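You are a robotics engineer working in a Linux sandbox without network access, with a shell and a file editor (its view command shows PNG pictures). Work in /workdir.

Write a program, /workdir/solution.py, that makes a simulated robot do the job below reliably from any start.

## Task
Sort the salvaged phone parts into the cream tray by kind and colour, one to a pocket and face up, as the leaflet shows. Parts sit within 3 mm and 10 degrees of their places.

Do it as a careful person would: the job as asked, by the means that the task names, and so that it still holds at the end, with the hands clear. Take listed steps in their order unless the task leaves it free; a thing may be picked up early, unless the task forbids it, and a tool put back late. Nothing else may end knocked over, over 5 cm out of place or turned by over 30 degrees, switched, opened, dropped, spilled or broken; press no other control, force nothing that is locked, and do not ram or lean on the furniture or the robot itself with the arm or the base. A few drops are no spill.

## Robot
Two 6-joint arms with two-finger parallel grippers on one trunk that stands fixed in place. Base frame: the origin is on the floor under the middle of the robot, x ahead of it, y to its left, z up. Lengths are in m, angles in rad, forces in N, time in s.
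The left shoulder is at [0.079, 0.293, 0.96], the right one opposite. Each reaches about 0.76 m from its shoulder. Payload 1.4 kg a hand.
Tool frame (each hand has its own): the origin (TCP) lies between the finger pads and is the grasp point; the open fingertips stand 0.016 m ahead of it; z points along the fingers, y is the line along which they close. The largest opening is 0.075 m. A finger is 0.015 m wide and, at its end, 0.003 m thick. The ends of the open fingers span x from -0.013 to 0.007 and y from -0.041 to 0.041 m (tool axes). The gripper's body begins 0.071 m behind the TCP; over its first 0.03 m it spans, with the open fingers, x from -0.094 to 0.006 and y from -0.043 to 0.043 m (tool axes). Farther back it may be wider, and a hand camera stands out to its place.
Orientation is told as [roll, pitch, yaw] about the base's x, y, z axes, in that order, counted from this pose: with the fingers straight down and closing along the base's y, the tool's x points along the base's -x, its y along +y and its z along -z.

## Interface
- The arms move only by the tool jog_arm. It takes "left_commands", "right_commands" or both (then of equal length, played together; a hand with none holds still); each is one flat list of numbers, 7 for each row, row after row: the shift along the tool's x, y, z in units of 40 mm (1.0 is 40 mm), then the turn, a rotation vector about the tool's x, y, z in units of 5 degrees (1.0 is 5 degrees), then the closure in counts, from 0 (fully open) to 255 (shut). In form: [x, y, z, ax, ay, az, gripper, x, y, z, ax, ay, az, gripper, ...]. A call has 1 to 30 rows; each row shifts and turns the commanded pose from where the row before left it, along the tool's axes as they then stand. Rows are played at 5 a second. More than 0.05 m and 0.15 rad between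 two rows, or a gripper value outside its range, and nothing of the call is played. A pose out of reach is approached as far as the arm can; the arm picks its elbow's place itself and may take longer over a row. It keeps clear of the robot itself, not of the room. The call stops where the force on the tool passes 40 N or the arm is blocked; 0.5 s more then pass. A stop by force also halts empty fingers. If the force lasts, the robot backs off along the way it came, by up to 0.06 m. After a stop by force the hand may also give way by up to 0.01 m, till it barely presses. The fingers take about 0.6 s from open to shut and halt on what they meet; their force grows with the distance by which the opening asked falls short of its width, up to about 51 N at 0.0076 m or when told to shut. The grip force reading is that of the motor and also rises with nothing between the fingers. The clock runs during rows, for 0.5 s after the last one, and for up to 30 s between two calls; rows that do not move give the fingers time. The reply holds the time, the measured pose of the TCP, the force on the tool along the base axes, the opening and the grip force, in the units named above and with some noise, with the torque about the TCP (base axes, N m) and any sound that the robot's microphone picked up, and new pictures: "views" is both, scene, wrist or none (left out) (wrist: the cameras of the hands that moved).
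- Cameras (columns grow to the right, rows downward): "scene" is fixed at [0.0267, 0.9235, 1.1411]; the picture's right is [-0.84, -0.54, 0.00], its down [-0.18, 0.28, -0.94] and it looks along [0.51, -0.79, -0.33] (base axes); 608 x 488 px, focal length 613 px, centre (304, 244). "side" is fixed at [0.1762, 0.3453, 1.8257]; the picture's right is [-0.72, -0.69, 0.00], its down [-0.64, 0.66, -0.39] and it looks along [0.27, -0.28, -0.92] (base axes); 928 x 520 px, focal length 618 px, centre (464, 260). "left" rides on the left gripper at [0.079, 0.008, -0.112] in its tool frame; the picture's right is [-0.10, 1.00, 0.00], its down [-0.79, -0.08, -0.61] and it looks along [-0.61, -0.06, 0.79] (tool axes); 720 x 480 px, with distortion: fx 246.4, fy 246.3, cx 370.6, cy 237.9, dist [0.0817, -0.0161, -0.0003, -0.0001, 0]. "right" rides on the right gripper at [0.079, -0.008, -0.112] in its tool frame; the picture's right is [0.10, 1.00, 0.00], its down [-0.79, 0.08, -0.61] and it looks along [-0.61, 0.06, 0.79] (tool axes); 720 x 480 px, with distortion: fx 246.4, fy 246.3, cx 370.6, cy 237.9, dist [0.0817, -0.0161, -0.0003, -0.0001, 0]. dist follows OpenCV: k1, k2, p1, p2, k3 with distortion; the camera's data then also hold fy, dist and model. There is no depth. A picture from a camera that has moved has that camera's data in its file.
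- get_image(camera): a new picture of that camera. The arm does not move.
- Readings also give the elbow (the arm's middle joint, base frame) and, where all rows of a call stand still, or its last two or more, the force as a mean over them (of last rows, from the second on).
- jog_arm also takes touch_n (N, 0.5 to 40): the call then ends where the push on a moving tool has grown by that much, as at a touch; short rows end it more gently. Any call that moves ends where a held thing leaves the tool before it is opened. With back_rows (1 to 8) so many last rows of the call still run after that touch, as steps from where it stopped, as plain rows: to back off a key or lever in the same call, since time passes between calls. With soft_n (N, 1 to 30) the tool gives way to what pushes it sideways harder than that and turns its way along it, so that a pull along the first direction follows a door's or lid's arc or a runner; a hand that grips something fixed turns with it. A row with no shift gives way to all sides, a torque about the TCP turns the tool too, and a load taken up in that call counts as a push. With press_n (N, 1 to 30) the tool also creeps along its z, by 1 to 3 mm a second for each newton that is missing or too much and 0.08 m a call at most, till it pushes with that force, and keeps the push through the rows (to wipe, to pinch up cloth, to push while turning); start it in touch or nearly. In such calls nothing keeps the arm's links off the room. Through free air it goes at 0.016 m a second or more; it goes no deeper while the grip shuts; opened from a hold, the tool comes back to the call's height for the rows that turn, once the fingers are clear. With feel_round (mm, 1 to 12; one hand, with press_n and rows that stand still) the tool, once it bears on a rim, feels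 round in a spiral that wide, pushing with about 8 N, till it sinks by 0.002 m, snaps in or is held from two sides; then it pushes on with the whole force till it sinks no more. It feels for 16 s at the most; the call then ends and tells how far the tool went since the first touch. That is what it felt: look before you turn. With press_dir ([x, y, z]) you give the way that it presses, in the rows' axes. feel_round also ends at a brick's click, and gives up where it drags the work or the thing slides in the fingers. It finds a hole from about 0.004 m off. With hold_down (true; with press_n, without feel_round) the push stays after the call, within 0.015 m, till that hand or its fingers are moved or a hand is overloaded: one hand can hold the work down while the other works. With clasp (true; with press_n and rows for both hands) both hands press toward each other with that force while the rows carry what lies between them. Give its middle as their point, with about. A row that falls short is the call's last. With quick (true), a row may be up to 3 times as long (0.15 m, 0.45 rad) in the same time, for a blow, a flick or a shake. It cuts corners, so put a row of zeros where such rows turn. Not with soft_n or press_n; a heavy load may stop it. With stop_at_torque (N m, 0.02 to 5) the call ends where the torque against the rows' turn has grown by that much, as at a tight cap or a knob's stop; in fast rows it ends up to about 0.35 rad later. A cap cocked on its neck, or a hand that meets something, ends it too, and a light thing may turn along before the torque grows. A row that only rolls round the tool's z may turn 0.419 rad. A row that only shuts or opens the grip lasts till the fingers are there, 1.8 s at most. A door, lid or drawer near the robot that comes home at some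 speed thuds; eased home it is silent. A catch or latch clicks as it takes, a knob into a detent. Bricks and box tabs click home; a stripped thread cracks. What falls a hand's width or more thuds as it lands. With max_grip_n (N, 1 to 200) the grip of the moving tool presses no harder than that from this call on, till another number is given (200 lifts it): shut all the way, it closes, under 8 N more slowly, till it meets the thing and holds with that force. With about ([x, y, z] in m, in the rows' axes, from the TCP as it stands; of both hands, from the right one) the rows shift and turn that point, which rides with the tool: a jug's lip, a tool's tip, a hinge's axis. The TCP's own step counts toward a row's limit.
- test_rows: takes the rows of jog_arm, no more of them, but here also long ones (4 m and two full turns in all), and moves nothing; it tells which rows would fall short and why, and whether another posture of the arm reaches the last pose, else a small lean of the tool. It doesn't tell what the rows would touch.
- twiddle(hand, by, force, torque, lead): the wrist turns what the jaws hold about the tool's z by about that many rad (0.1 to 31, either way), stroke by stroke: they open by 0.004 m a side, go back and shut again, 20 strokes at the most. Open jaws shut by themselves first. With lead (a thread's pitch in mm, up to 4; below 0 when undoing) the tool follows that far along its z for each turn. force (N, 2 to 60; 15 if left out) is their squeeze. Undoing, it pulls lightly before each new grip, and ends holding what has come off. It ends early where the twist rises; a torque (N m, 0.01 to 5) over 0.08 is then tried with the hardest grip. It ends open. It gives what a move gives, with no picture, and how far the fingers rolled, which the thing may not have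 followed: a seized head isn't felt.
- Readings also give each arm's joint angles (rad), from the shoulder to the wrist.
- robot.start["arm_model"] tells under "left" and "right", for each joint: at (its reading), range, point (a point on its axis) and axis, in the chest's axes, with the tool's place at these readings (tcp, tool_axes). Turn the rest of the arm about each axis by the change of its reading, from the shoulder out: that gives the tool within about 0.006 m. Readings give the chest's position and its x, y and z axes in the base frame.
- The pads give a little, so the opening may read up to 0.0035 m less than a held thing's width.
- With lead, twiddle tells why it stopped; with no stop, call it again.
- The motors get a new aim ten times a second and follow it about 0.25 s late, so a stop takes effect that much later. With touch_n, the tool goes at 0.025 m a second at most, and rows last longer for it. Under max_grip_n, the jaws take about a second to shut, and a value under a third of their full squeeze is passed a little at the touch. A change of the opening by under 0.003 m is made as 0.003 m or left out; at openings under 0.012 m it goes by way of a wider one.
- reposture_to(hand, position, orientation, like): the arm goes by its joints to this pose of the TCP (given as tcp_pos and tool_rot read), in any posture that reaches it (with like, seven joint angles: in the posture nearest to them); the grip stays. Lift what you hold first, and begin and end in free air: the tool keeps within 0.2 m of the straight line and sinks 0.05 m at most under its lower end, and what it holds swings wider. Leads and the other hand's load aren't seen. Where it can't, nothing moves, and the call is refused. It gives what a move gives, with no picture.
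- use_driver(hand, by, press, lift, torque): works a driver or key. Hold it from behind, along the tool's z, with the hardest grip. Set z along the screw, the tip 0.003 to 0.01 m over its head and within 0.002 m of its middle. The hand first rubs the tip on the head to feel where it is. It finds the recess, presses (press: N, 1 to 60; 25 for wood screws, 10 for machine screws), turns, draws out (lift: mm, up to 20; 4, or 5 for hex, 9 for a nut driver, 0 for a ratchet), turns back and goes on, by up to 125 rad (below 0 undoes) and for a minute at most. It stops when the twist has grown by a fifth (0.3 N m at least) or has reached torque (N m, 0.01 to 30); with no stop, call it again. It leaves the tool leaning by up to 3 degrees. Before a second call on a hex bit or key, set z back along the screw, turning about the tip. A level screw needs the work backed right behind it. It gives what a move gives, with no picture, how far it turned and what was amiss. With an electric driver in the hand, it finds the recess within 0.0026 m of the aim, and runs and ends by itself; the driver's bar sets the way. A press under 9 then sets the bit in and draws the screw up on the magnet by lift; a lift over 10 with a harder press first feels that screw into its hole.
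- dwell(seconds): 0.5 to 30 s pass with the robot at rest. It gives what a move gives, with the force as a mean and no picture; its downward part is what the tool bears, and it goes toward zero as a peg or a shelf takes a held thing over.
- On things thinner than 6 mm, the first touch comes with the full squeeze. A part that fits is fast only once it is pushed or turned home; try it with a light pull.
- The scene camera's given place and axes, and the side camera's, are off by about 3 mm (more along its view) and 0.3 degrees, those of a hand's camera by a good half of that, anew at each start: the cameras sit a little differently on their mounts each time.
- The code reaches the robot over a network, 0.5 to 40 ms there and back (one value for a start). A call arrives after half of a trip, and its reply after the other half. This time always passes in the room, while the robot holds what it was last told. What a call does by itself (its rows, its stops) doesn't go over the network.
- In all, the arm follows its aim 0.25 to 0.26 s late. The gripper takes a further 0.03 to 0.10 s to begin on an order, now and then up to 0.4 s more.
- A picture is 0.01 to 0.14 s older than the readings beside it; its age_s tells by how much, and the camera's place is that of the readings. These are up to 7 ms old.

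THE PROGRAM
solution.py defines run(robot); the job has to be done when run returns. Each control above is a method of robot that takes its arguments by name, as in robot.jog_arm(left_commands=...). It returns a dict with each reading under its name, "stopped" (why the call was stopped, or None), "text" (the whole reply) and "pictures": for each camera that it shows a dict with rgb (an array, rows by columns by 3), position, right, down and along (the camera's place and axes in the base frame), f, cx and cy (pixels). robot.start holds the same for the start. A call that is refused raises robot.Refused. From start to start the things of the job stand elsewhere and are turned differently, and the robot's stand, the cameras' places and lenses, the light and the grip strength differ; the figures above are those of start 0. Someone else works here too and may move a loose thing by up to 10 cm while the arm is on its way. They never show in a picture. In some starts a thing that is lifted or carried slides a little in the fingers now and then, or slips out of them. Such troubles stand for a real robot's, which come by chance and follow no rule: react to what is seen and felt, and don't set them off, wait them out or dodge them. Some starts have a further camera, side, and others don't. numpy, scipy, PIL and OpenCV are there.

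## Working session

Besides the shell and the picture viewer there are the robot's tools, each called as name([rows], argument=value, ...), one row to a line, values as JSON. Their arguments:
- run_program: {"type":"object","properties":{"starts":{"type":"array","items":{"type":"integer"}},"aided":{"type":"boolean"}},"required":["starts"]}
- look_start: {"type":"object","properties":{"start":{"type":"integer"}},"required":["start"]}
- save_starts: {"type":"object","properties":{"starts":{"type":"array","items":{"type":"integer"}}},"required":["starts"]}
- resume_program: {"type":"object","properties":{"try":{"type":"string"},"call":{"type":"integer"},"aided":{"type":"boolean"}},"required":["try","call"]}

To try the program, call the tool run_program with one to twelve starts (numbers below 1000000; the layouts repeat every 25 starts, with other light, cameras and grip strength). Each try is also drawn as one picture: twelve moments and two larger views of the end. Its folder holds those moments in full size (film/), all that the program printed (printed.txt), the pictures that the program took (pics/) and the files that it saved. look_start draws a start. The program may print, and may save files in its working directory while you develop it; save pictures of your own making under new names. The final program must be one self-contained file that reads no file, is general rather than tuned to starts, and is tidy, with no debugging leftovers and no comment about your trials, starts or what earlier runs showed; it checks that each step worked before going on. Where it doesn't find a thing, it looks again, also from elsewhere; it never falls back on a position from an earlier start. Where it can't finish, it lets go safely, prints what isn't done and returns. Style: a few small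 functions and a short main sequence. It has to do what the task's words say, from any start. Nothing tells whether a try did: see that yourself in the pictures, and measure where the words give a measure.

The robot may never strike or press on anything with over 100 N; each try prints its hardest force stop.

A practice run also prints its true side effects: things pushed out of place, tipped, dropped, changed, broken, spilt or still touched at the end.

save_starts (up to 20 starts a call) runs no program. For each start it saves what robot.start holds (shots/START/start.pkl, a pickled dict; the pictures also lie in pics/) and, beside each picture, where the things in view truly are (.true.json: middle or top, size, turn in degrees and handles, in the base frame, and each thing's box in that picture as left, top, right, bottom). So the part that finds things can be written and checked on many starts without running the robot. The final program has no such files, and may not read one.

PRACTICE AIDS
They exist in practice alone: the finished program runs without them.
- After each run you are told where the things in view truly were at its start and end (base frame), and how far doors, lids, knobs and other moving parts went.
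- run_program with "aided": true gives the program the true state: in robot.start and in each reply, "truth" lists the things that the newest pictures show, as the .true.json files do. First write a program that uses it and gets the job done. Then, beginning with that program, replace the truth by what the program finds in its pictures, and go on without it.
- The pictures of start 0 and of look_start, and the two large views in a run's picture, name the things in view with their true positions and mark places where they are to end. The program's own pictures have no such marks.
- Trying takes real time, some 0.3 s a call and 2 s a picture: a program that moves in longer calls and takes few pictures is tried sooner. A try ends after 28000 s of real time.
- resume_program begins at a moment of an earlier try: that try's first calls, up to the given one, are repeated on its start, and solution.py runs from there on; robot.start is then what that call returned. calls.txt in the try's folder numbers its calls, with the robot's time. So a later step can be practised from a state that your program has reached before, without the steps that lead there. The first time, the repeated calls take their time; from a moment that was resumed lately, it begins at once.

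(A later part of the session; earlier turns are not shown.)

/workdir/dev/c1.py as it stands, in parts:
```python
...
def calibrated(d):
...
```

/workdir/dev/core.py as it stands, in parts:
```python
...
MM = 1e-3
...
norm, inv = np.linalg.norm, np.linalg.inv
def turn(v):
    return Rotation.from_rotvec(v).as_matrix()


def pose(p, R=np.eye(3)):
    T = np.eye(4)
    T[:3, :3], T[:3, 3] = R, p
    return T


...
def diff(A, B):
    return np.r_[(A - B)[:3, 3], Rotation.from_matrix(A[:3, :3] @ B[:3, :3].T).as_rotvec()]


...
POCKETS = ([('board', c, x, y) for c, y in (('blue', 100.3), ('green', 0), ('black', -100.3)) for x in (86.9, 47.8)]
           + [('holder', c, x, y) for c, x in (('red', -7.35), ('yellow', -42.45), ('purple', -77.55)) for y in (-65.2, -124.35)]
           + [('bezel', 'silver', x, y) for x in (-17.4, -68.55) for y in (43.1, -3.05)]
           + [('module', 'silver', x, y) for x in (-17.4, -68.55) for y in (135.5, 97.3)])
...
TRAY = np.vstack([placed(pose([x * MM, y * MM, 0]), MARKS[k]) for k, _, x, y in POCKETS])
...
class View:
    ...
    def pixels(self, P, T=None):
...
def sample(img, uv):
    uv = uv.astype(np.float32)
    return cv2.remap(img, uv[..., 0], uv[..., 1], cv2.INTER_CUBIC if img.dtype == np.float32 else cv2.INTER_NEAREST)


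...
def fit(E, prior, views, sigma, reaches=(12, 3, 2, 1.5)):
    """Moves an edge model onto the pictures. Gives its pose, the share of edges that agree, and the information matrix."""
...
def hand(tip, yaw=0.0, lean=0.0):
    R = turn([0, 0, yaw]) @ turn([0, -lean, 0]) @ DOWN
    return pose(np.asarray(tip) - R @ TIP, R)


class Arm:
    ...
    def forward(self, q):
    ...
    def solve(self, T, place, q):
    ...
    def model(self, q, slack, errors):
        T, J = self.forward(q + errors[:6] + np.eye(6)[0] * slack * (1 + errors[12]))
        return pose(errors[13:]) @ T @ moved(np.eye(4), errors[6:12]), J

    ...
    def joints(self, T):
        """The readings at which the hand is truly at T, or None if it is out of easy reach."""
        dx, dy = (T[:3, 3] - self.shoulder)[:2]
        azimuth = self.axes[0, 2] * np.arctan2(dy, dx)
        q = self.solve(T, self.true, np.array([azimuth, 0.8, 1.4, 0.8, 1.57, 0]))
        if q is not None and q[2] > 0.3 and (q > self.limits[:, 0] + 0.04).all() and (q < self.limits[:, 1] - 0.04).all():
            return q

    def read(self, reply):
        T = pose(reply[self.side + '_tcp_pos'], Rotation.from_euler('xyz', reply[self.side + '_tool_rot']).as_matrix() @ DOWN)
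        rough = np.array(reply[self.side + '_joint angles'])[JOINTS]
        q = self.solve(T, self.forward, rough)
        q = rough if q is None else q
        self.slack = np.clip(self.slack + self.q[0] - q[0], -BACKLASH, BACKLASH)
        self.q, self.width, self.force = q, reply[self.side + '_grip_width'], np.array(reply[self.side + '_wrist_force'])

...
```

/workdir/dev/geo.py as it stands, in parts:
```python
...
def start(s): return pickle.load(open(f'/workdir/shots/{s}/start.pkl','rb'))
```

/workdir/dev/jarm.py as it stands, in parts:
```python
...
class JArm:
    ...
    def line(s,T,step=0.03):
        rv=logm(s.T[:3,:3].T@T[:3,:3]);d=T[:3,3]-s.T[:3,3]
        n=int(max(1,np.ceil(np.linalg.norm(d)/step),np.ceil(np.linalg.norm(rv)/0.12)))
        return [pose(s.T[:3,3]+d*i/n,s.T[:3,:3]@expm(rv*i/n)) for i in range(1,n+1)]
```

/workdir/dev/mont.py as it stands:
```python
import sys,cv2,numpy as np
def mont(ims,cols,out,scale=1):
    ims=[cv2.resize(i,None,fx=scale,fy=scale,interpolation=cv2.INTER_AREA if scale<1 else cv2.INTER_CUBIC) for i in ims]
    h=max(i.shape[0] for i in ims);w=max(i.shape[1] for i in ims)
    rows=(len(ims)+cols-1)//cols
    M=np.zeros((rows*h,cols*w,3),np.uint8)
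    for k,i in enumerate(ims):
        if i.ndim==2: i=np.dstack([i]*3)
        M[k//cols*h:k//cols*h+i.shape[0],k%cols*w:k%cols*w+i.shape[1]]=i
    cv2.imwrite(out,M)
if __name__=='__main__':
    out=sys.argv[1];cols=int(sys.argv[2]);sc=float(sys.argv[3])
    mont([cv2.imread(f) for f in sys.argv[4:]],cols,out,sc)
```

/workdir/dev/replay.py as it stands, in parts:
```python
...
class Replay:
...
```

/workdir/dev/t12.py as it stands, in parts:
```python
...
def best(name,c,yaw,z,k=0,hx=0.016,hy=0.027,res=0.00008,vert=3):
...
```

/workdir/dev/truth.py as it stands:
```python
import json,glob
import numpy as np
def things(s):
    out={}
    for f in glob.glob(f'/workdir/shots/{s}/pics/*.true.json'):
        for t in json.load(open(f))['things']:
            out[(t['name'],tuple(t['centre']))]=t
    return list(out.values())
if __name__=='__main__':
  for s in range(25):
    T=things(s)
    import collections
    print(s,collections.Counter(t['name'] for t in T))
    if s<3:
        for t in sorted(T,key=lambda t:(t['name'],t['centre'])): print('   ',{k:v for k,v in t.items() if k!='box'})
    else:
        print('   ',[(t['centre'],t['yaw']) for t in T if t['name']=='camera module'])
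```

View /workdir/dev/m1.png

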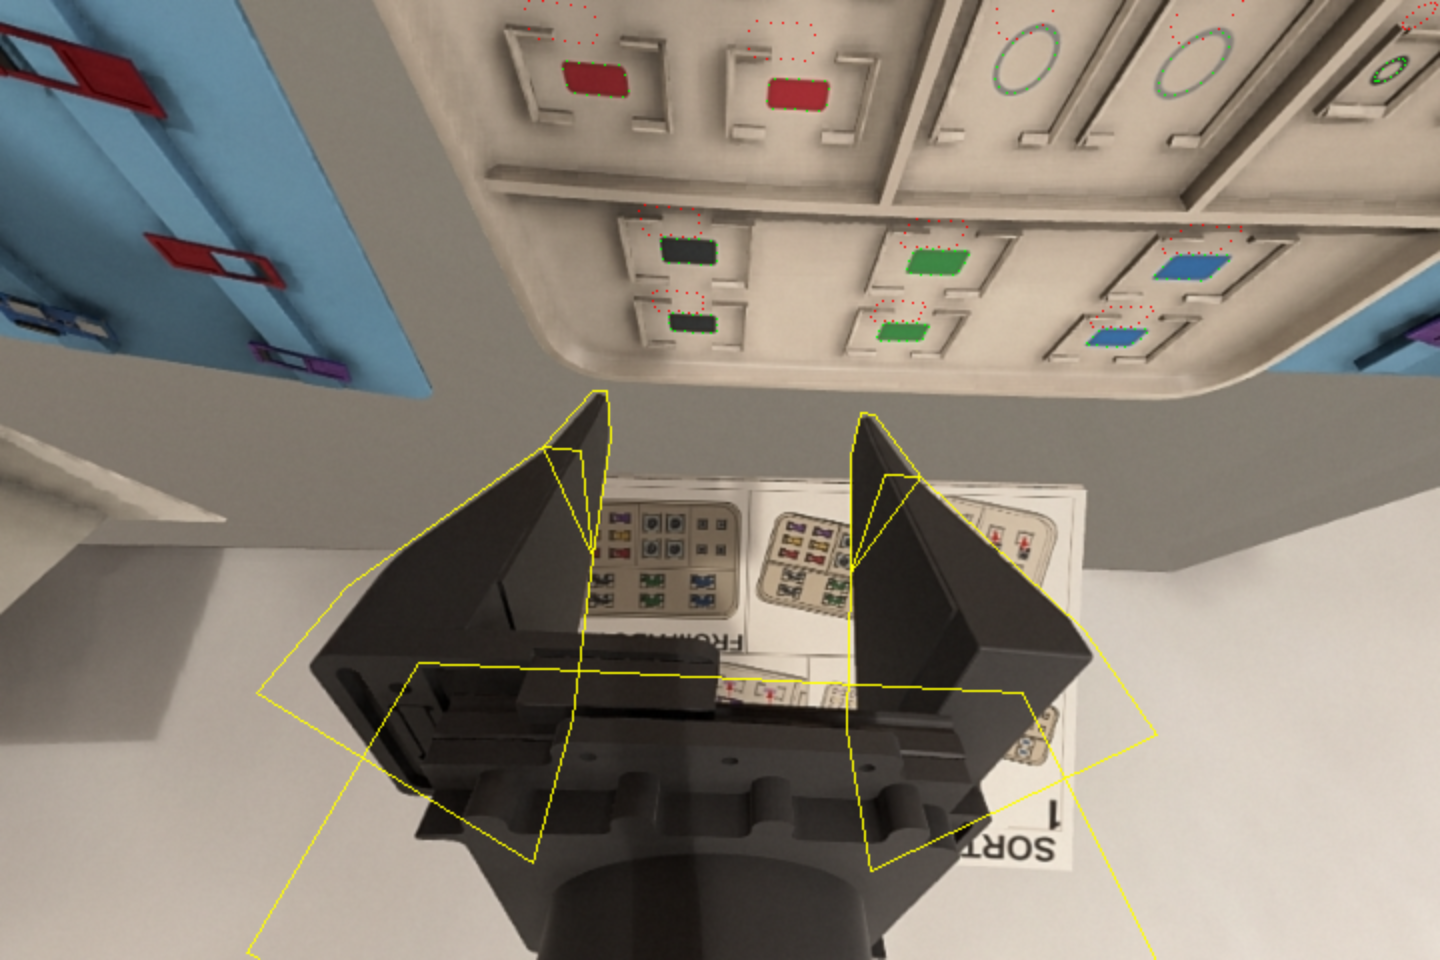

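```bash
cd /workdir/dev; cat > c6.py <<'E'
from c1 import *
from b4 import old
for d in('012_start25','012_start26'):
  r,A,V=calibrated(d)
  print(r.start['chest position'],[o['chest position'] for n,k,o in r.log if 'chest position' in o][::9])
  for v in V:
    a=v.arm;F=a.model(v.q,v.slack,a.errors)[0]
    P=pose([.013,.006,0]) if v.i==60 else np.eye(4)
    T,share,H=fit(TRAY,P,[v],[.003]*3+[.02]*3,(8,5,3,2,1.5))
    e=diff(inv(T)@v.T@inv(a.mount),F);u=(F[:3,3]-a.shoulder)[:2];u/=norm(u)
    if v.q[2]<1.1: print(a.side[0],v.i,round(share,2),v.q*1e3,'radial',round(e[:2]@u*1e3,1),e*1e3)
a=A['right'];print(a.points,a.axes,a.zero,a.limits)
for q3 in np.arange(0,1,.1):
    T,J=a.forward(np.array([0,1.3,q3,1.1,1.57,0]));print(round(q3,1),np.linalg.det(J)*1e3)
E
python c6.py
```

```text
[-0.0, -0.0, 0.9601] [[-0.0, -0.0, 0.9601], [-0.0, -0.0, 0.9601], [-0.0, -0.0, 0.9601], [-0.0, -0.0, 0.9601]]
r 10 0.92 [ 477.   807.3  954.  1384.7 1562.5  466.9] radial -0.1 [-0.4  0.6  0.9  0.9 -2.9 -0. ]
r 11 0.92 [ 477.   806.7  954.6 1383.7 1562.5  466.8] radial -0.2 [-0.6  0.6  0.7  0.7 -2.4  0. ]
l 16 0.95 [-398.2 1148.2  742.2 1245.7 1570.4 -405.4] radial 0.2 [ 0.1  0.3  1.3  4.4 -1.3  0.1]
l 18 0.98 [-381.8 1143.8  626.6 1096.3 1456.3 -372.5] radial 0.4 [ 0.6 -0.4 -0.8 -2.4  3.1  2.2]
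l 21 0.96 [ -37.3 1141.3  650.7 1217.5 1566.9  -39. ] radial -0.3 [-0.3 -0.5  0.9  0.8  1.4 -0.5]
l 29 0.98 [ 310.4 1032.5  982.5 1131.7 1570.4  316.7] radial 0.8 [ 1.   0.3 -0.1 -1.  -0.4  0.6]
l 34 0.96 [ 286.6 1219.   474.  1259.6 1624.5  280. ] radial -3.3 [-3.1  1.5 -1.1  1.1  2.8 -0.9]
r 42 0.76 [ -33.6 1126.4  648.1 1215.2 1564.5  -38.1] radial -2.0 [-2.  -0.8 -1.8  6.2 -5.9 -1.7]
r 45 0.93 [ 307.2 1144.1  646.2 1132.  1643.8  294. ] radial 0.2 [ 0.1  0.2  1.4  0.3  4.5 -1.4]
r 47 0.93 [ 325.3 1042.5  969.4 1144.8 1573.5  327.8] radial 0.4 [ 0.6 -0.4 -0.3 -3.7 -0.   0.5]
r 51 0.86 [ 744.  1078.5  891.4 1173.5 1566.9  740.6] radial 1.1 [ 1.   0.6 -1.   1.3 -4.2  0.6]
r 53 0.96 [ 678.3 1384.   267.9 1298.2 1726.   661.3] radial -1.3 [-0.9 -0.9 -0.5  0.1  1.5 -1.3]
r 55 0.93 [ 655.3 1211.9  553.2  887.6 1924.6  573.1] radial 0.3 [ 0.4 -0.  -0.2 -0.3  5.5  1.7]
[-0.0001, -0.0002, 0.96] [[-0.0001, -0.0002, 0.96], [-0.0001, -0.0002, 0.96], [-0.0001, -0.0002, 0.96], [-0.0001, -0.0002, 0.96], [-0.0001, -0.0002, 0.96]]
r 10 0.97 [ 473.3  808.2  942.5 1396.1 1553.6  465.5] radial 0.8 [ 0.3  1.1 -0.7  2.4 -2.   0.4]
r 11 0.97 [ 473.4  808.2  942.5 1396.1 1553.6  465.5] radial 0.7 [ 0.2  1.1 -0.7  2.4 -2.1  0.3]
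l 16 0.96 [-183.8 1076.   890.1 1176.5 1571.4 -186.2] radial 0.5 [ 0.4  0.7  0.8 -2.1 -1.8  0.1]
l 18 0.95 [-174.3 1164.3  584.5 1147.3 1530.4 -173.9] radial -0.0 [-0.1  0.4 -0.4 -2.3  2.5 -0.7]
l 20 0.98 [ 165.8 1158.   561.5 1168.1 1606.4  158. ] radial 0.7 [ 0.6 -0.7  2.3 -1.  -1.3 -1.9]
l 22 0.98 [ 179.3 1061.9  937.  1148.2 1572.   181. ] radial -0.4 [-0.3  0.5  0.   2.2  3.2  0.2]
l 28 0.98 [ 507.6 1208.8  608.7 1190.1 1646.5  508.6] radial 0.3 [ 0.3 -0.1 -0.6  0.8  2.1  1.7]
l 30 0.98 [ 479.  1236.4  457.7 1035.8 1773.2  440.3] radial -0.2 [-0.1  0.2 -0.8  0.1  5.9 -1.1]
r 36 0.98 [-248.5 1131.1  765.6 1235.9 1567.3 -251. ] radial 2.4 [ 2.5  0.1  0.1  2.7 -0.8 -0. ]
r 38 0 [-239.2 1121.9  653.5 1066.2 1495.7 -231.2] radial 0.0 [0. 0. 0. 0. 0. 0.]
r 42 0.99 [  95.1 1108.1  693.6 1088.4 1595.5  101.4] radial 0.1 [ 0.1 -0.2 -0.1 -0.8  7.5 -1.1]
r 44 0.97 [ 111.7 1023.3 1012.1 1120.  1573.8  112.3] radial 1.1 [ 1.1  0.1  1.6 -3.8 -2.6 -0.8]
r 53 0.98 [ 461.3 1234.9  560.2 1254.5 1615.7  457.7] radial -2.0 [-1.4 -1.7 -0.1 -0.8  2.9  0.2]
r 60 0.96 [ 440.9 1300.6  350.6 1145.2 1742.3  408.5] radial -12.8 [-11.3  -6.3  -0.6   0.    6.   -0.2]
[[ 0.1 -0.3  0.9]
 [ 0.1 -0.3  1. ]
 [ 0.2 -0.3  1.2]
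 [ 0.4 -0.2  1.2]
 [ 0.5 -0.2  1.1]
 [ 0.4 -0.2  1.1]] [[ 0.   0.   1. ]
 [-0.2  1.   0. ]
 [-0.2  1.   0. ]
 [-0.2  1.   0. ]
 [-1.  -0.2  0. ]
 [-0.   0.  -1. ]] [0.2 0.4 1.5 1.2 1.6 0.2] [[-2.6  3. ]
 [-1.5  2.1]
 [ 0.   3.1]
 [-1.5  1.5]
 [ 0.   3.1]
 [-2.1  2.1]]
0.0 8.626459856656442
0.1 5.120142117915323
0.2 1.4826712998402338
0.3 -2.195272717032564
0.4 -5.821616248326791
0.5 -9.306017404163544
0.6 -12.562925897146465
0.7 -15.51446048897388
0.8 -18.09299468825403
0.9 -20.24335280339829
```

```bash
cd /workdir; cat > solution.py <<'E'
import sys;sys.path.insert(0,'/workdir/dev')
from c1 import *
def run(robot):
    r,A,V=calibrated('012_start26');a=A['right'];a.robot=robot;P=pose([.012,.006,0])
    print(robot.start.keys())
    def look(tag):
        nonlocal P
        v=a.look();F=a.model(v.q,v.slack,a.errors)[0]
        T,share,H=max((fit(TRAY,pose([x,x/2,0]),[v],[.003]*3+[.02]*3,(12,8,5,3,2,1.5)) for x in(0,.006,.012,.018)),key=lambda f:f[1])
        print(tag,round(share,2),v.q*1e3,F[:3,3]*1e3,diff(inv(T)@v.T@inv(a.mount),F)*1e3,a.force)
    a.read(r.log[59][2]);look('same')
    a.read(robot.dwell(seconds=2));look('dwell')
    for d in[-.01,-.01,-.02,-.02,.02,.02,.01,.01,.005,.005,-.01,.01,-.01,.01,-.06]:
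        R=a.forward(a.q)[0][:3,:3];s=R.T@np.array([.9*d,.43*d,0])/.04/2
        a.read(robot.jog_arm(right_commands=[*map(float,s),0,0,0,0]*2,views='none'));look(d)
E
```

```text
(no output)
```

resume_program(try="012_start26", call=60)

```text
start 26: the program ran to its end; ended at 126 s after 33 calls; force stops 0; side effects: none; picture: runs/013_start26/film.png
truly, at the start (base frame, m): charge port board middle [0.571, -0.363, 0.732], turned 66.0 degrees; charge port board middle [0.635, -0.377, 0.732], turned -119.0 degrees; charge port board middle [0.545, 0.338, 0.732], turned 100.0 degrees; charge port board middle [0.607, 0.338, 0.732], turned 101.0 degrees; charge port board middle [0.549, 0.246, 0.732], turned -84.0 degrees; charge port board middle [0.422, 0.338, 0.732], turned -96.0 degrees; dual sim holder middle [0.53, -0.259, 0.731], turned -104.0 degrees; dual sim holder middle [0.596, -0.274, 0.731], turned 78.0 degrees; dual sim holder middle [0.511, -0.351, 0.731], turned 75.0 degrees; dual sim holder middle [0.363, 0.338, 0.731], turned -111.0 degrees; dual sim holder middle [0.657, -0.287, 0.731], turned -113.0 degrees; dual sim holder middle [0.605, 0.246, 0.731], turned 75.0 degrees; camera bezel middle [0.415, -0.234, 0.731], turned -121.0 degrees; camera module middle [0.387, 0.188, 0.726], turned -65.0 degrees; camera bezel middle [0.39, -0.323, 0.731], turned -90.0 degrees; camera module middle [0.477, -0.365, 0.727], turned 30.0 degrees
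truly, at the end (base frame, m): charge port board middle [0.571, -0.363, 0.732], turned 66.0 degrees; charge port board middle [0.635, -0.377, 0.732], turned -119.0 degrees; charge port board middle [0.545, 0.338, 0.732], turned 100.0 degrees; charge port board middle [0.607, 0.338, 0.732], turned 101.0 degrees; charge port board middle [0.549, 0.246, 0.732], turned -84.0 degrees; charge port board middle [0.422, 0.338, 0.732], turned -96.0 degrees; dual sim holder middle [0.53, -0.259, 0.731], turned -104.0 degrees; dual sim holder middle [0.596, -0.274, 0.731], turned 78.0 degrees; dual sim holder middle [0.511, -0.351, 0.731], turned 75.0 degrees; dual sim holder middle [0.363, 0.338, 0.731], turned -111.0 degrees; dual sim holder middle [0.657, -0.287, 0.731], turned -113.0 degrees; dual sim holder middle [0.605, 0.246, 0.731], turned 75.0 degrees; camera bezel middle [0.415, -0.234, 0.731], turned -121.0 degrees; camera module middle [0.387, 0.188, 0.726], turned -65.0 degrees; camera bezel middle [0.39, -0.323, 0.731], turned -90.0 degrees; camera module middle [0.477, -0.365, 0.727], turned 30.0 degrees
t', 'left_wrist_force', 'left_moment', 'left_grip_width', 'left_finger_force', 'left_joint angles', 'left_elbow', 'right_tcp_pos', 'right_tool_rot', 'right_wrist_force', 'right_moment', 'right_grip_width', 'right_finger_force', 'right_joint angles', 'right_elbow', "right joints allow a turn about the tool's z of", 'chest position', 'chest axes', 'pictures', 'arm_model'])
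same 0.96 [ 440.5 1306.   338.  1151.5 1742.3  407.9] [ 39.6 -75.4 103.7] [-11.1  -5.2  -0.1   1.2   4.5   0.7] [-5.1 -2.   1.3]
dwell 0.96 [ 440.5 1305.7  338.  1151.5 1742.4  407.9] [ 39.6 -75.3 103.8] [-11.1  -5.2  -0.2   1.4   4.3   0.7] [0.  1.1 0.1]
-0.01 0.27 [ 437.3 1154.2  641.5  979.4 1742.   408.2] [ 36.5 -76.9 104.8] [-6.4 -4.9 -2.7  2.5 22.4 34. ] [ 8.8  4.3 -1.1]
-0.01 0.18 [ 439.8 1026.2  851.7  869.7 1742.   409.1] [ 28.5 -80.2 116. ] [ -1.  -10.3  -9.   -1.7  80.3   0.6] [-12.4  -5.9  -1.2]
-0.02 0.24 [ 438.4  950.  1059.8  784.7 1741.5  408.4] [  5.6 -91.   97.5] [ 2.1  3.8  2.1 -1.2  2.8 17.7] [6.  2.4 0. ]
-0.02 0.33 [ 438.6  850.6 1230.3  706.5 1741.1  407.3] [-10.6 -98.8 101.3] [-12.2 -13.8 -10.2  53.   65.    1.2] [ 2.6  1.4 -1.4]
0.02 0.98 [ 439.8  914.6 1059.9  769.3 1741.6  408.2] [ 12.8 -87.9 116.8] [1.4 0.6 3.8 2.9 0.8 1.5] [-11.   -4.9  -0.6]
0.02 0.96 [ 440.  1035.   820.5  883.7 1741.7  409. ] [ 31.4 -78.6 120.2] [1.7 0.4 3.8 2.2 1.4 0.7] [-9.5 -4.  -1.5]
0.01 0.98 [ 440.5 1123.1  653.7  961.9 1741.9  409.4] [ 40.9 -74.6 119.3] [1.1 0.5 3.8 2.7 3.  2.6] [-9.3 -4.5 -0.5]
0.01 0.31 [ 441.1 1262.   418.7 1096.4 1742.2  409.4] [ 42.  -73.8 106.7] [-13.   -5.9   7.8  18.4 -26.6  -5.9] [-0.4  0.4  0.7]
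0.005 0.15 [ 439.9 1353.3  305.7 1157.  1741.7  409. ] [ 38.2 -75.8  86.8] [-16.   -8.9   1.5 -11.  -21.   -7.1] [ 6.6  3.2 -2.5]
0.005 0.39 [ 438. 1281.  288. 1110. 1742.  408.] [ 58.7 -66.5 135.9] [ -8.1 -10.6   5.    7.5 -28.4  -0.1] [-1.3 -0.4  2.5]
-0.01 0.3 [ 440.9 1166.7  617.4  972.8 1742.   409.4] [ 41.1 -74.1 105.7] [ 1.3  0.9 -2.8 -1.1 18.3  8.5] [ 1.   0.2 -1.9]
0.01 0.98 [ 440. 1321.  290. 1157. 1742.  408.] [ 44.7 -73.  109.4] [ 4.3  2.5  3.3 -0.   8.4  1.1] [-2.1 -1.1  0.4]
-0.01 0.96 [ 439.9 1155.6  620.   966.3 1741.9  408.9] [ 43.3 -73.3 111.5] [-15.5  -7.4  -7.5  -9.4  26.4   1.7] [ 3.3  0.7 -0.3]
0.01 0.4 [ 439.6 1323.9  295.6 1151.1 1742.4  409.3] [ 44.8 -73.  106.4] [ -4.7   5.5   6.3   4.9 -18.7   2.3] [2.1 0.7 0.7]
-0.06 0.26 [ 441.4  849.8 1206.2  681.1 1742.1  408.8] [  1.  -92.8 110.5] [-14.3  -7.3   7.1 -10.8   5.    1.3] [ 4.1  1.5 -0.1]
```

```bash
cd /workdir/dev; ls ../runs/013_start26 ../runs/013_start26/pics | head -50; cat ../runs/013_start26/calls.txt | tail -35 | tr '\n' ';'; python mont.py m1.png 4 0.55 $(ls ../runs/013_start26/pics/*right.png | tail -16)
```

```text
../runs/013_start26:
calls.txt
film
film.png
pics
printed.txt
solution.py

../runs/013_start26/pics:
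077_right.json
077_right.png
080_right.json
080_right.png
082_right.json
082_right.png
084_right.json
084_right.png
086_right.json
086_right.png
088_right.json
088_right.png
091_right.json
091_right.png
093_right.json
093_right.png
095_right.json
095_right.png
097_right.json
097_right.png
099_right.json
099_right.png
101_right.json
101_right.png
104_right.json
104_right.png
106_right.json
106_right.png
108_right.json
108_right.png
110_right.json
110_right.png
112_right.json
112_right.png
59 102.7 s jog_arm;60 103.8 s jog_arm;61 106.4 s get_image;62 109.0 s dwell;63 109.1 s get_image;64 110.1 s jog_arm;65 110.2 s get_image;66 111.7 s jog_arm;67 111.7 s get_image;68 112.8 s jog_arm;69 112.8 s get_image;70 113.8 s jog_arm;71 113.9 s get_image;72 115.0 s jog_arm;73 115.1 s get_image;74 116.1 s jog_arm;75 116.2 s get_image;76 117.3 s jog_arm;77 117.3 s get_image;78 118.3 s jog_arm;79 118.4 s get_image;80 119.4 s jog_arm;81 119.5 s get_image;82 120.5 s jog_arm;83 120.5 s get_image;84 121.6 s jog_arm;85 121.6 s get_image;86 122.6 s jog_arm;87 122.7 s get_image;88 123.7 s jog_arm;89 123.8 s get_image;90 124.8 s jog_arm;91 124.8 s get_image;92 125.9 s jog_arm;93 125.9 s get_image;
```

View /workdir/dev/m1.png

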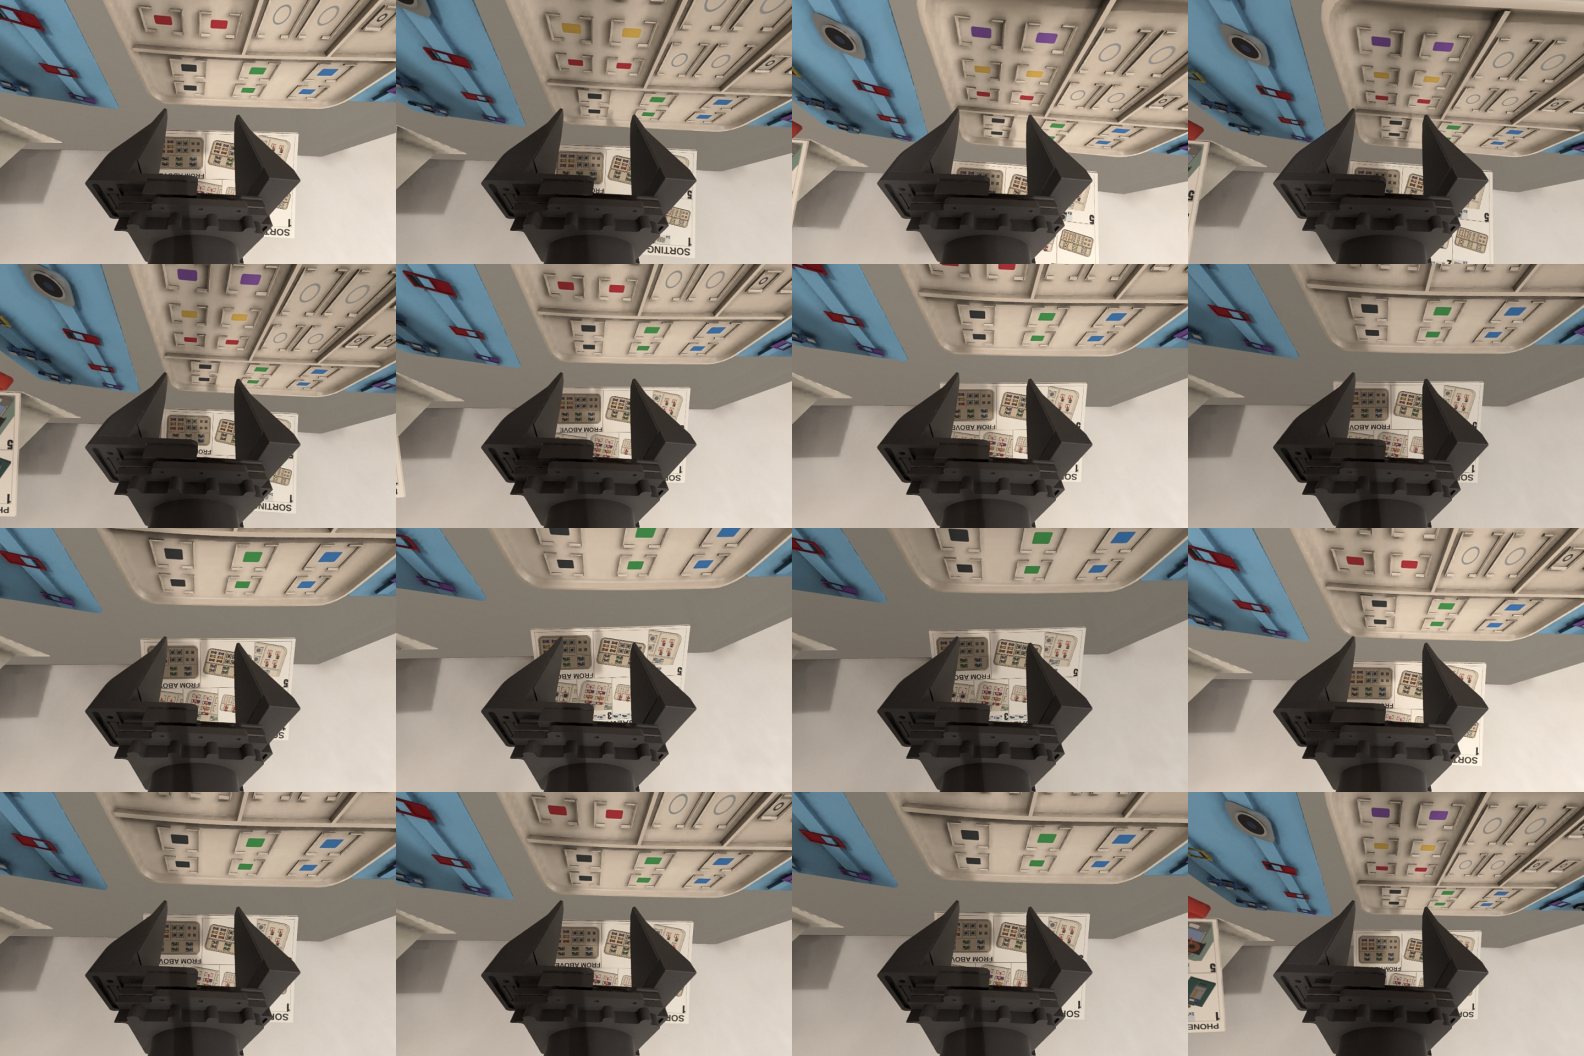

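```bash
cd /workdir/dev; cat > c7.py <<'E'
from c1 import *
import glob,json
r,A,V=calibrated('012_start26');a=A['right'];a.q=V[-1].q
for f in sorted(glob.glob('../runs/013_start26/pics/*.json')):
    p=json.load(open(f));p['rgb']=np.ascontiguousarray(cv2.imread(f[:-4]+'png')[...,::-1])
    if 'position' not in p: print(p.keys());break
    v=View(p,a.mount,.075);T=v.read@inv(a.given_mount);q=a.solve(T,a.forward,a.q+[0,0,.3,0,0,0]);F=a.model(a.q if q is None else q,-.002,a.errors)[0]
    v.T=F@a.mount;best=(0,)
    for dx in np.arange(-.04,.1,.01):
      for ry in (-.1,-.05,0,.05,.1):
        X,share,H=fit(TRAY,pose([dx,dx/2,0],turn([-ry/2,ry,0])),[v],[.004]*3+[.03]*3,(16,10,5,3,2,1.5))
        if share>best[0]: best=share,X
        if share>.9: break
      if share>.9: break
    print(f[-14:],p.get('age_s'),round(best[0],2),None if q is None else q*1e3,F[:3,3]*1e3,diff(inv(best[1])@v.T@inv(a.mount),F)*1e3)
E
python c7.py; cat ../runs/013_start26/pics/084_right.json
```

```text
077_right.json 0.097 0.96 [ 440.5 1305.5  338.9 1151.  1742.3  407.9] [ 39.3 -74.7 103.7] [-10.8  -5.9  -0.1   1.2   4.5  -0.6]
080_right.json 0.083 0.91 [ 440.5 1305.2  339.1 1151.  1742.4  407.9] [ 39.3 -74.7 103.8] [-10.8  -5.8  -0.3   1.4   4.   -0.8]
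082_right.json 0.099 0.36 [ 437.3 1154.2  641.5  979.4 1742.   408.2] [ 36.9 -77.8 104.8] [ 20.9  21.4 -16.  -28.6  81.7   4.4]
084_right.json 0.095 0.36 [ 439.8 1026.2  851.7  869.7 1742.   409.1] [ 28.5 -80.1 116. ] [ 31.    1.7  -2.  -44.   75.4  24.2]
086_right.json 0.078 0.31 [ 438.4  950.  1059.8  784.7 1741.4  408.4] [  5.8 -91.5  97.5] [45.5 25.4  3.9  7.2 -3.8 -4.6]
088_right.json 0.094 0.95 [ 438.6  850.5 1230.4  706.3 1741.1  407.3] [-10.5 -98.9 101.3] [-13.2  -7.  -12.  -20.8  47.7   0.4]
091_right.json 0.096 0.98 [ 439.8  914.6 1060.   769.2 1741.6  408.2] [ 12.6 -87.5 116.7] [1.7 0.1 3.8 2.9 0.8 0.6]
093_right.json 0.079 0.96 [ 440.  1035.   820.5  883.7 1741.7  409. ] [ 31.4 -78.6 120.2] [1.8 0.5 4.  1.5 3.2 0.2]
095_right.json 0.075 0.98 [ 440.5 1122.9  654.   961.7 1741.9  409.4] [ 40.6 -74.  119.3] [1.5 0.  3.8 2.3 4.7 1.2]
097_right.json 0.09 0.58 [ 441.1 1262.3  418.1 1096.7 1742.2  409.4] [ 41.8 -73.1 106.7] [  12.9    6.4   14.9   17.8 -120.2   -5.8]
099_right.json 0.086 0.23 [ 439.9 1353.3  305.6 1157.  1741.7  409. ] [ 38.1 -75.5  86.8] [  35.7   16.     3.3   42.6 -110.2  -21.4]
101_right.json 0.079 0.27 None [ 39.  -74.6 103.2] [ 26.8   9.6   5.7  34.4 -67.7 -21.4]
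104_right.json 0.074 0.98 [ 440.9 1166.7  617.4  972.8 1742.   409.4] [ 40.9 -73.6 105.7] [-21.  -10.9  -8.8 -11.3  28.7   0.7]
106_right.json 0.08 0.98 None [ 39.  -74.6 103.2] [ 10.2   4.2   9.6  11.7 -15.2  -0.4]
108_right.json 0.096 0.96 [ 439.9 1155.5  620.2  966.1 1741.9  408.9] [ 43.2 -73.2 111.5] [-15.4  -7.6  -7.5  -9.4  26.5   1.5]
110_right.json 0.068 0.98 None [ 39.  -74.6 103.2] [ 12.5   5.5  11.9  16.4 -28.   -0.2]
112_right.json 0.071 0.95 [ 441.4  849.8 1206.4  680.9 1742.1  408.8] [  0.7 -92.2 110.5] [-40.5 -21.3 -12.7  -6.7  21.6  -0.1]
{"position": [0.4455, -0.084, 0.9115], "right": [-0.0867, 0.9957, -0.0336], "down": [0.4624, 0.0701, 0.8839], "along": [0.8825, 0.0611, -0.4664], "f": 246.4, "cx": 370.6, "cy": 237.9, "fy": 246.3, "dist": [0.0817, -0.0161, -0.0003, -0.0001, 0], "model": "radial", "age_s": 0.095}
```

```bash
cd /workdir; cat > solution.py <<'E'
import sys;sys.path.insert(0,'/workdir/dev')
from c1 import *
def run(robot):
    r,A,V=calibrated('012_start26');a=A['right'];a.robot=robot;a.read(r.log[59][2]);LOG=[]
    def look(tag):
        o=robot.get_image(camera='right');LOG.append((tag,o['pictures']['right'],last))
    for d,n in[(-.03,12),(-.03,12),(-.02,2),(.02,2),(-.02,2),(.02,12),(.03,12),(.02,12),(.01,12),(-.01,12),(-.01,12),(.02,2),(-.02,2),(-.04,2)]:
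        R=a.forward(a.q)[0][:3,:3];s=R.T@np.array([.9*d,.43*d,0])/.04/n
        last=robot.jog_arm(right_commands=[*map(float,s),0,0,0,0]*n,views='none');a.read(last);look((d,n))
        last=robot.dwell(seconds=2);a.read(last);look('dwell')
    pickle.dump(LOG,open('log.pkl','wb'))
E
cat > dev/c8.py <<'E'
from c1 import *
import glob
r,A,V=calibrated('012_start26');a=A['right'];a.q=V[-1].q
for tag,p,o in pickle.load(open(sorted(glob.glob('../runs/01*_start26/log.pkl'))[-1],'rb')):
    a.read(o);v=View(p,a.mount,.075);q=a.q;F=a.model(q,-.002,a.errors)[0]
    v.T=F@a.mount;best=(0,)
    for dx in sorted(np.arange(-.04,.1,.01),key=abs):
      for ry in (0,-.05,.05,-.1,.1):
        X,share,H=fit(TRAY,pose([dx,dx/2,0],turn([-ry/2,ry,0])),[v],[.004]*3+[.03]*3,(16,10,5,3,2,1.5))
        if share>best[0]: best=share,X
        if share>.9: break
      if share>.9: break
    T=inv(best[1])@v.T@inv(a.mount);qt=a.solve(T,lambda q:a.model(q,-.002,a.errors),q+[0,0,.2,0,0,0])
    print(tag,round(best[0],2),q[1:4]*1e3,F[:3,3]*1e3,diff(T,F)*1e3,None if qt is None else (qt-q)[1:4]*1e3,o['right_wrist_force'],norm(v.read[:3,3]-(a.forward(q)[0]@a.given_mount)[:3,3]).round(4))
E
```

```text
(no output)
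```

resume_program(try="012_start26", call=60)

```text
start 26: the program ran to its end; ended at 173 s after 56 calls; force stops 0; side effects: none; picture: runs/014_start26/film.png
truly, at the start (base frame, m): charge port board middle [0.571, -0.363, 0.732], turned 66.0 degrees; charge port board middle [0.635, -0.377, 0.732], turned -119.0 degrees; charge port board middle [0.545, 0.338, 0.732], turned 100.0 degrees; charge port board middle [0.607, 0.338, 0.732], turned 101.0 degrees; charge port board middle [0.549, 0.246, 0.732], turned -84.0 degrees; charge port board middle [0.422, 0.338, 0.732], turned -96.0 degrees; dual sim holder middle [0.53, -0.259, 0.731], turned -104.0 degrees; dual sim holder middle [0.596, -0.274, 0.731], turned 78.0 degrees; dual sim holder middle [0.511, -0.351, 0.731], turned 75.0 degrees; dual sim holder middle [0.363, 0.338, 0.731], turned -111.0 degrees; dual sim holder middle [0.657, -0.287, 0.731], turned -113.0 degrees; dual sim holder middle [0.605, 0.246, 0.731], turned 75.0 degrees; camera bezel middle [0.415, -0.234, 0.731], turned -121.0 degrees; camera module middle [0.387, 0.188, 0.726], turned -65.0 degrees; camera bezel middle [0.39, -0.323, 0.731], turned -90.0 degrees; camera module middle [0.477, -0.365, 0.727], turned 30.0 degrees
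truly, at the end (base frame, m): charge port board middle [0.571, -0.363, 0.732], turned 66.0 degrees; charge port board middle [0.635, -0.377, 0.732], turned -119.0 degrees; charge port board middle [0.545, 0.338, 0.732], turned 100.0 degrees; charge port board middle [0.607, 0.338, 0.732], turned 101.0 degrees; charge port board middle [0.549, 0.246, 0.732], turned -84.0 degrees; charge port board middle [0.422, 0.338, 0.732], turned -96.0 degrees; dual sim holder middle [0.53, -0.259, 0.731], turned -104.0 degrees; dual sim holder middle [0.596, -0.274, 0.731], turned 78.0 degrees; dual sim holder middle [0.511, -0.351, 0.731], turned 75.0 degrees; dual sim holder middle [0.363, 0.338, 0.731], turned -111.0 degrees; dual sim holder middle [0.657, -0.287, 0.731], turned -113.0 degrees; dual sim holder middle [0.605, 0.246, 0.731], turned 75.0 degrees; camera bezel middle [0.415, -0.234, 0.731], turned -121.0 degrees; camera module middle [0.387, 0.188, 0.726], turned -65.0 degrees; camera bezel middle [0.39, -0.323, 0.731], turned -90.0 degrees; camera module middle [0.477, -0.365, 0.727], turned 30.0 degrees
```

```bash
cd /workdir/dev; python c8.py
```

```text
(-0.03, 12) 0.26 [1020.6  971.6  848.3] [  6.  -92.2  84. ] [-46.3 -25.8   2.7 -40.8 126.3  14.4] [-121.   204.7   44.5] [-7.0, -3.2, -1.6] 0.0007
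dwell 0.97 [1022.9  955.6  851.2] [  9.  -90.5  87.4] [1.  0.9 3.1 2.8 0.8 2.8] [  4.4 -20.7  15.5] [-5.8, -3.1, -1.8] 0.0003
(-0.03, 12) 0.94 [ 893.4 1212.1  726.8] [ -14.6 -102.4   84.4] [1.1 1.4 3.  1.7 2.  0.8] [  4.5 -21.   17.7] [6.5, 3.3, -1.4] 0.0005
dwell 0.94 [ 893.1 1213.   726.1] [ -14.7 -102.4   84.4] [1.2 1.3 3.1 1.8 2.  0.7] [  4.4 -21.4  18.1] [5.5, 2.2, 0.4] 0.0005
(-0.02, 2) 0.95 [ 804.7 1364.6  659.8] [ -31.8 -110.9   87.2] [0.9 1.4 2.8 2.4 1.9 2.7] [  2.3 -16.2  14.5] [6.4, 4.1, -1.7] 0.0005
dwell 0.95 [ 804.1 1366.5  658.5] [ -32. -111.   87.] [1.1 1.4 3.  2.5 1.9 2.5] [  2.5 -17.5  15.6] [4.6, 3.0, -1.3] 0.0006
(0.02, 2) 0.96 [ 856.2 1231.9  715.7] [ -13.2 -101.3   97.6] [ 1.2  0.9  3.7  3.7 -0.4  2.5] [  0.4 -15.4  12.8] [-8.3, -4.3, 0.1] 0.0002
dwell 0.95 [ 856.  1230.7  715.2] [ -12.5 -101.6   98.1] [0.9 1.3 3.4 4.1 1.2 2.5] [  1.4 -16.5  14.2] [-5.1, -2.8, 0.4] 0.0003
(-0.02, 2) 0.96 [ 811.6 1365.5  658.7] [ -32.9 -110.8   83.7] [0.9 0.6 2.6 0.5 1.5 0.6] [  1.4 -13.7  13.5] [6.2, 2.3, -1.5] 0.0008
dwell 0.96 [ 812.2 1364.8  659.7] [ -33.  -110.8   83.6] [0.9 0.5 2.9 2.3 1.3 1.3] [  0.3 -12.8  12.5] [5.1, 2.1, -1.4] 0.0004
(0.02, 12) 0.96 [ 855.3 1235.7  710.5] [ -12.8 -101.5   97.2] [1.3 1.2 3.4 3.3 1.  2.1] [  2.8 -19.3  15.8] [-5.6, -1.9, 0.4] 0.0005
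dwell 0.95 [ 855.9 1234.1  711.5] [ -12.7 -101.5   97.3] [1.2 1.2 3.4 3.3 0.9 2. ] [  2.7 -19.   15.6] [-5.3, -1.8, 0.3] 0.0005
(0.03, 12) 0.97 [1007.9  946.5  847.3] [ 14.1 -88.8  98. ] [1.3 1.4 3.4 3.3 0.5 2.7] [  7.3 -27.3  18.9] [-6.3, -2.4, -0.2] 0.0002
dwell 0.98 [1006.7  949.1  844.6] [ 14.2 -88.8  98. ] [1.3 1.4 3.4 2.5 1.2 2.2] [  8.6 -29.9  21.2] [-6.4, -2.8, 0.4] 0.0004
(0.02, 12) 0.95 [1145.   680.7  976.1] [ 30.7 -81.2  98.1] [0.2 1.3 3.2 2.3 2.3 3.5] [ 10.  -32.6  23.4] [-5.8, -3.0, 1.1] 0.0003
dwell 0.96 [1145.8  679.2  976.9] [ 30.8 -81.3  98.1] [0.2 1.3 3.1 2.2 2.3 3.4] [ 10.  -32.5  23.4] [-5.6, -2.1, 0.3] 0.0003
(0.01, 12) 0.47 [1332.6  358.9 1154.5] [ 32.6 -80.   82.8] [  18.4   15.8   19.9   37.3 -185.2   -2.5] [-238.7  441.8 -385.1] [5.6, 2.3, -1.1] 0.0013
dwell 0.96 [1340.8  360.2 1141.4] [ 33.9 -79.1  78.4] [-9.8 -4.2  0.5 -0.1  4.9  1.4] [-157.5  313.4 -151.6] [5.9, 2.7, -2.1] 0.0004
(-0.01, 12) 0.32 [1155.4  707.4  974. ] [ 24.  -84.2  84.7] [-16.7   4.2 -15.3 -31.5 -14.6  -4.4] [ -82.2  223.5 -136.5] [-11.9, -6.4, -2.3] 0.0019
dwell 0.96 [1159.3  682.   981.3] [ 27.5 -82.5  89.8] [-0.2  0.6  2.6  1.6  1.8  2.5] [  2.7 -16.   14. ] [-9.0, -3.9, -1.9] 0.0002
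(-0.01, 12) 0.96 [1103.9  818.4  910.3] [ 19.1 -86.5  82.3] [1.5 1.3 2.8 0.9 3.7 1.8] [ 18.  -46.8  31.7] [7.1, 3.1, -1.2] 0.0005
dwell 0.96 [1103.8  818.2  910.6] [ 19.1 -86.5  82.4] [1.4 1.3 2.8 1.  3.7 1.8] [ 17.6 -46.   31.2] [6.9, 3.4, -0.7] 0.0005
(0.02, 2) 0.56 [1272.3  440.6 1102.9] [ 36.3 -78.8  94.1] [  17.9    9.    12.6   25.8 -124.1    1.4] [-118.5  216.8 -222.6] [-3.1, -2.1, 1.3] 0.0005
dwell 0.95 [1326.5  401.3 1122.1] [ 32.6 -80.5  75.1] [-6.6 -2.2  0.9  0.1  3.1  2.1] [-107.   210.9 -101.2] [9.2, 4.6, -1.1] 0.0004
(-0.02, 2) 0.36 [1081.7  837.8  881.9] [ 23.9 -85.4  89.7] [-37.6 -21.4 -14.8 -22.  103.    8.6] [-103.5  242.7  -38.7] [5.1, 4.2, -0.9] 0.0011
dwell 0.97 [1057.7  849.7  887.7] [ 22.7 -85.6  98.7] [ 1.1  1.7  3.5  3.8 -0.3  3. ] [  7.1 -27.5  18.5] [-10.2, -5.4, 0.0] 0.0004
(-0.04, 2) 0.94 [ 898.9 1214.9  728. ] [ -16.  -104.1   80.9] [-3.5 -0.8 -2.2 -6.  17.2  1. ] [ 5.4 -3.9 16.7] [6.8, 3.5, -1.8] 0.0009
dwell 0.95 [ 898.  1226.1  727.2] [ -18.8 -105.4   78.2] [ 0.5  1.2  2.8 -0.2  2.2  1.9] [  2.5 -16.7  16.2] [-1.7, -0.3, -1.9] 0.0005
```

```bash
cd /workdir/dev; cat > c9.py <<'E'
from c1 import *
from truth import things
r=Replay('012_start26');A=[Arm(r,h) for h in('left','right')]
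for a in A: a.errors[:]=0
def need(a,p,yaw,m):
    for lean in np.arange(0,62,2):
        q=a.joints(hand(p,yaw,np.radians(lean)))
        if q is not None and q[2]>m: return int(lean)
    return 99
for s in range(25):
    out=[]
    for t in things(s):
        if t['name'] not in('charge port board','dual sim holder','camera bezel','camera module'): continue
        p=np.array(t['centre'])-[0,0,.003];y=(t['yaw']+180)%180-90
        ys=[y] if t['name'][:6]!='camera' else [(y+45)%90-45+k for k in(0,-90,90)]
        n=[min(need(a,p,np.radians(y),m) for a in A for y in ys) for m in(.62,.5)]
        if n[0]>=34: out.append((t['name'].split()[-1],*n))
    print(s,sorted(out,key=lambda o:-o[1]))
for tx in(.43,.48,.53):
  for ty in(-.045,.05,.16):
    print(tx,ty,[(need(A[0],np.array([tx+x*MM,ty+y*MM,.731]),0,.62),need(A[1],np.array([tx+x*MM,ty+y*MM,.731]),0,.62)) for k,c,x,y in [POCKETS[i] for i in(0,2,4,6,7,12,13,16)]])
E
python c9.py
```

```text
0 [('board', 34, 32)]
1 []
2 []
3 []
4 [('module', 50, 48)]
5 []
6 []
7 [('module', 36, 34), ('module', 34, 32)]
8 [('module', 36, 34)]
9 []
10 [('module', 36, 34)]
11 []
12 []
13 []
14 []
15 []
16 []
17 []
18 []
19 []
20 []
21 []
22 [('holder', 34, 32)]
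23 []
24 []
0.43 -0.045 [(10, 28), (26, 12), (50, 2), (20, 0), (38, 0), (0, 0), (2, 0), (0, 12)]
0.43 0.05 [(2, 52), (10, 26), (26, 12), (0, 0), (10, 0), (0, 12), (0, 2), (0, 42)]
0.43 0.16 [(0, 99), (2, 54), (10, 28), (0, 16), (0, 2), (0, 50), (0, 32), (0, 99)]
0.48 -0.045 [(22, 38), (36, 22), (99, 14), (30, 0), (48, 0), (6, 6), (14, 0), (0, 24)]
0.48 0.05 [(12, 99), (22, 36), (36, 22), (10, 6), (22, 0), (0, 24), (0, 14), (0, 52)]
0.48 0.16 [(8, 99), (12, 99), (20, 38), (0, 26), (2, 14), (0, 60), (0, 42), (0, 99)]
0.53 -0.045 [(32, 50), (48, 34), (99, 24), (40, 6), (60, 2), (16, 16), (24, 10), (6, 34)]
0.53 0.05 [(24, 99), (32, 48), (48, 32), (22, 16), (32, 10), (6, 34), (10, 24), (0, 99)]
0.53 0.16 [(20, 99), (24, 99), (32, 50), (8, 36), (14, 24), (0, 99), (0, 52), (0, 99)]
```

```bash
cd /workdir/dev; cat > c10.py <<'E'
from c1 import *
V=[v for d in('012_start25','012_start26') for v in calibrated(d)[2] if v.ok]
def section(axis,a0,a1,b0,b1,res=.0002):
    # lines run along `axis` between b0..b1; section across a0..a1
    a=np.arange(a0,a1,res);z=np.arange(.03,-.01,-res);acc=0;n=0
    for v in V:
        S=0;F=1
        for b in np.linspace(b0,b1,9):
            A,Z=np.meshgrid(a,z);X=np.stack([b+0*A,A,Z] if axis==0 else [A,b+0*A,Z],-1)
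            uv=v.pixels(X);S=S+sample(v.img,uv).mean(2);F=F*sample(v.free,uv)*(norm(X-v.T[:3,3],axis=2)<.3)
        G=np.abs(np.gradient(np.log(S+1),axis=1));F=cv2.erode(F.astype(np.uint8),np.ones((3,3)))
        acc=acc+np.sqrt(G)*F;n=n+F
    im=acc/np.maximum(n,3);im=np.clip(im/im.max()*255,0,255).astype(np.uint8);im=cv2.cvtColor(cv2.resize(im,None,fx=2,fy=2),cv2.COLOR_GRAY2BGR)
    for k in np.arange(np.ceil(a0*200),a1*200): 
        x=int((k/200-a0)/res*2);cv2.line(im,(x,0),(x,8),(0,255,255));cv2.putText(im,str(int(k*5)),(x-10,20),0,.35,(0,255,255))
    for k in range(-5,30,5):
        y=int((.03-k/1e3)/res*2);cv2.line(im,(0,y),(8,y),(0,255,255));cv2.putText(im,str(k),(10,y+4),0,.35,(0,255,255))
    return im
mont([section(0,.045,.115,-.076,-.062),section(0,.115,.185,-.076,-.062),section(0,-.185,-.115,-.047,-.038),section(1,-.13,-.06,.13,.14),section(1,0,.07,.115,.121),section(1,.07,.14,.115,.121)],2,'m1.png')
E
python c10.py
```

```text
/workdir/dev/c10.py:11: RuntimeWarning: invalid value encountered in log
  G=np.abs(np.gradient(np.log(S+1),axis=1));F=cv2.erode(F.astype(np.uint8),np.ones((3,3)))
/workdir/dev/c10.py:13: RuntimeWarning: invalid value encountered in cast
  im=acc/np.maximum(n,3);im=np.clip(im/im.max()*255,0,255).astype(np.uint8);im=cv2.cvtColor(cv2.resize(im,None,fx=2,fy=2),cv2.COLOR_GRAY2BGR)
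```

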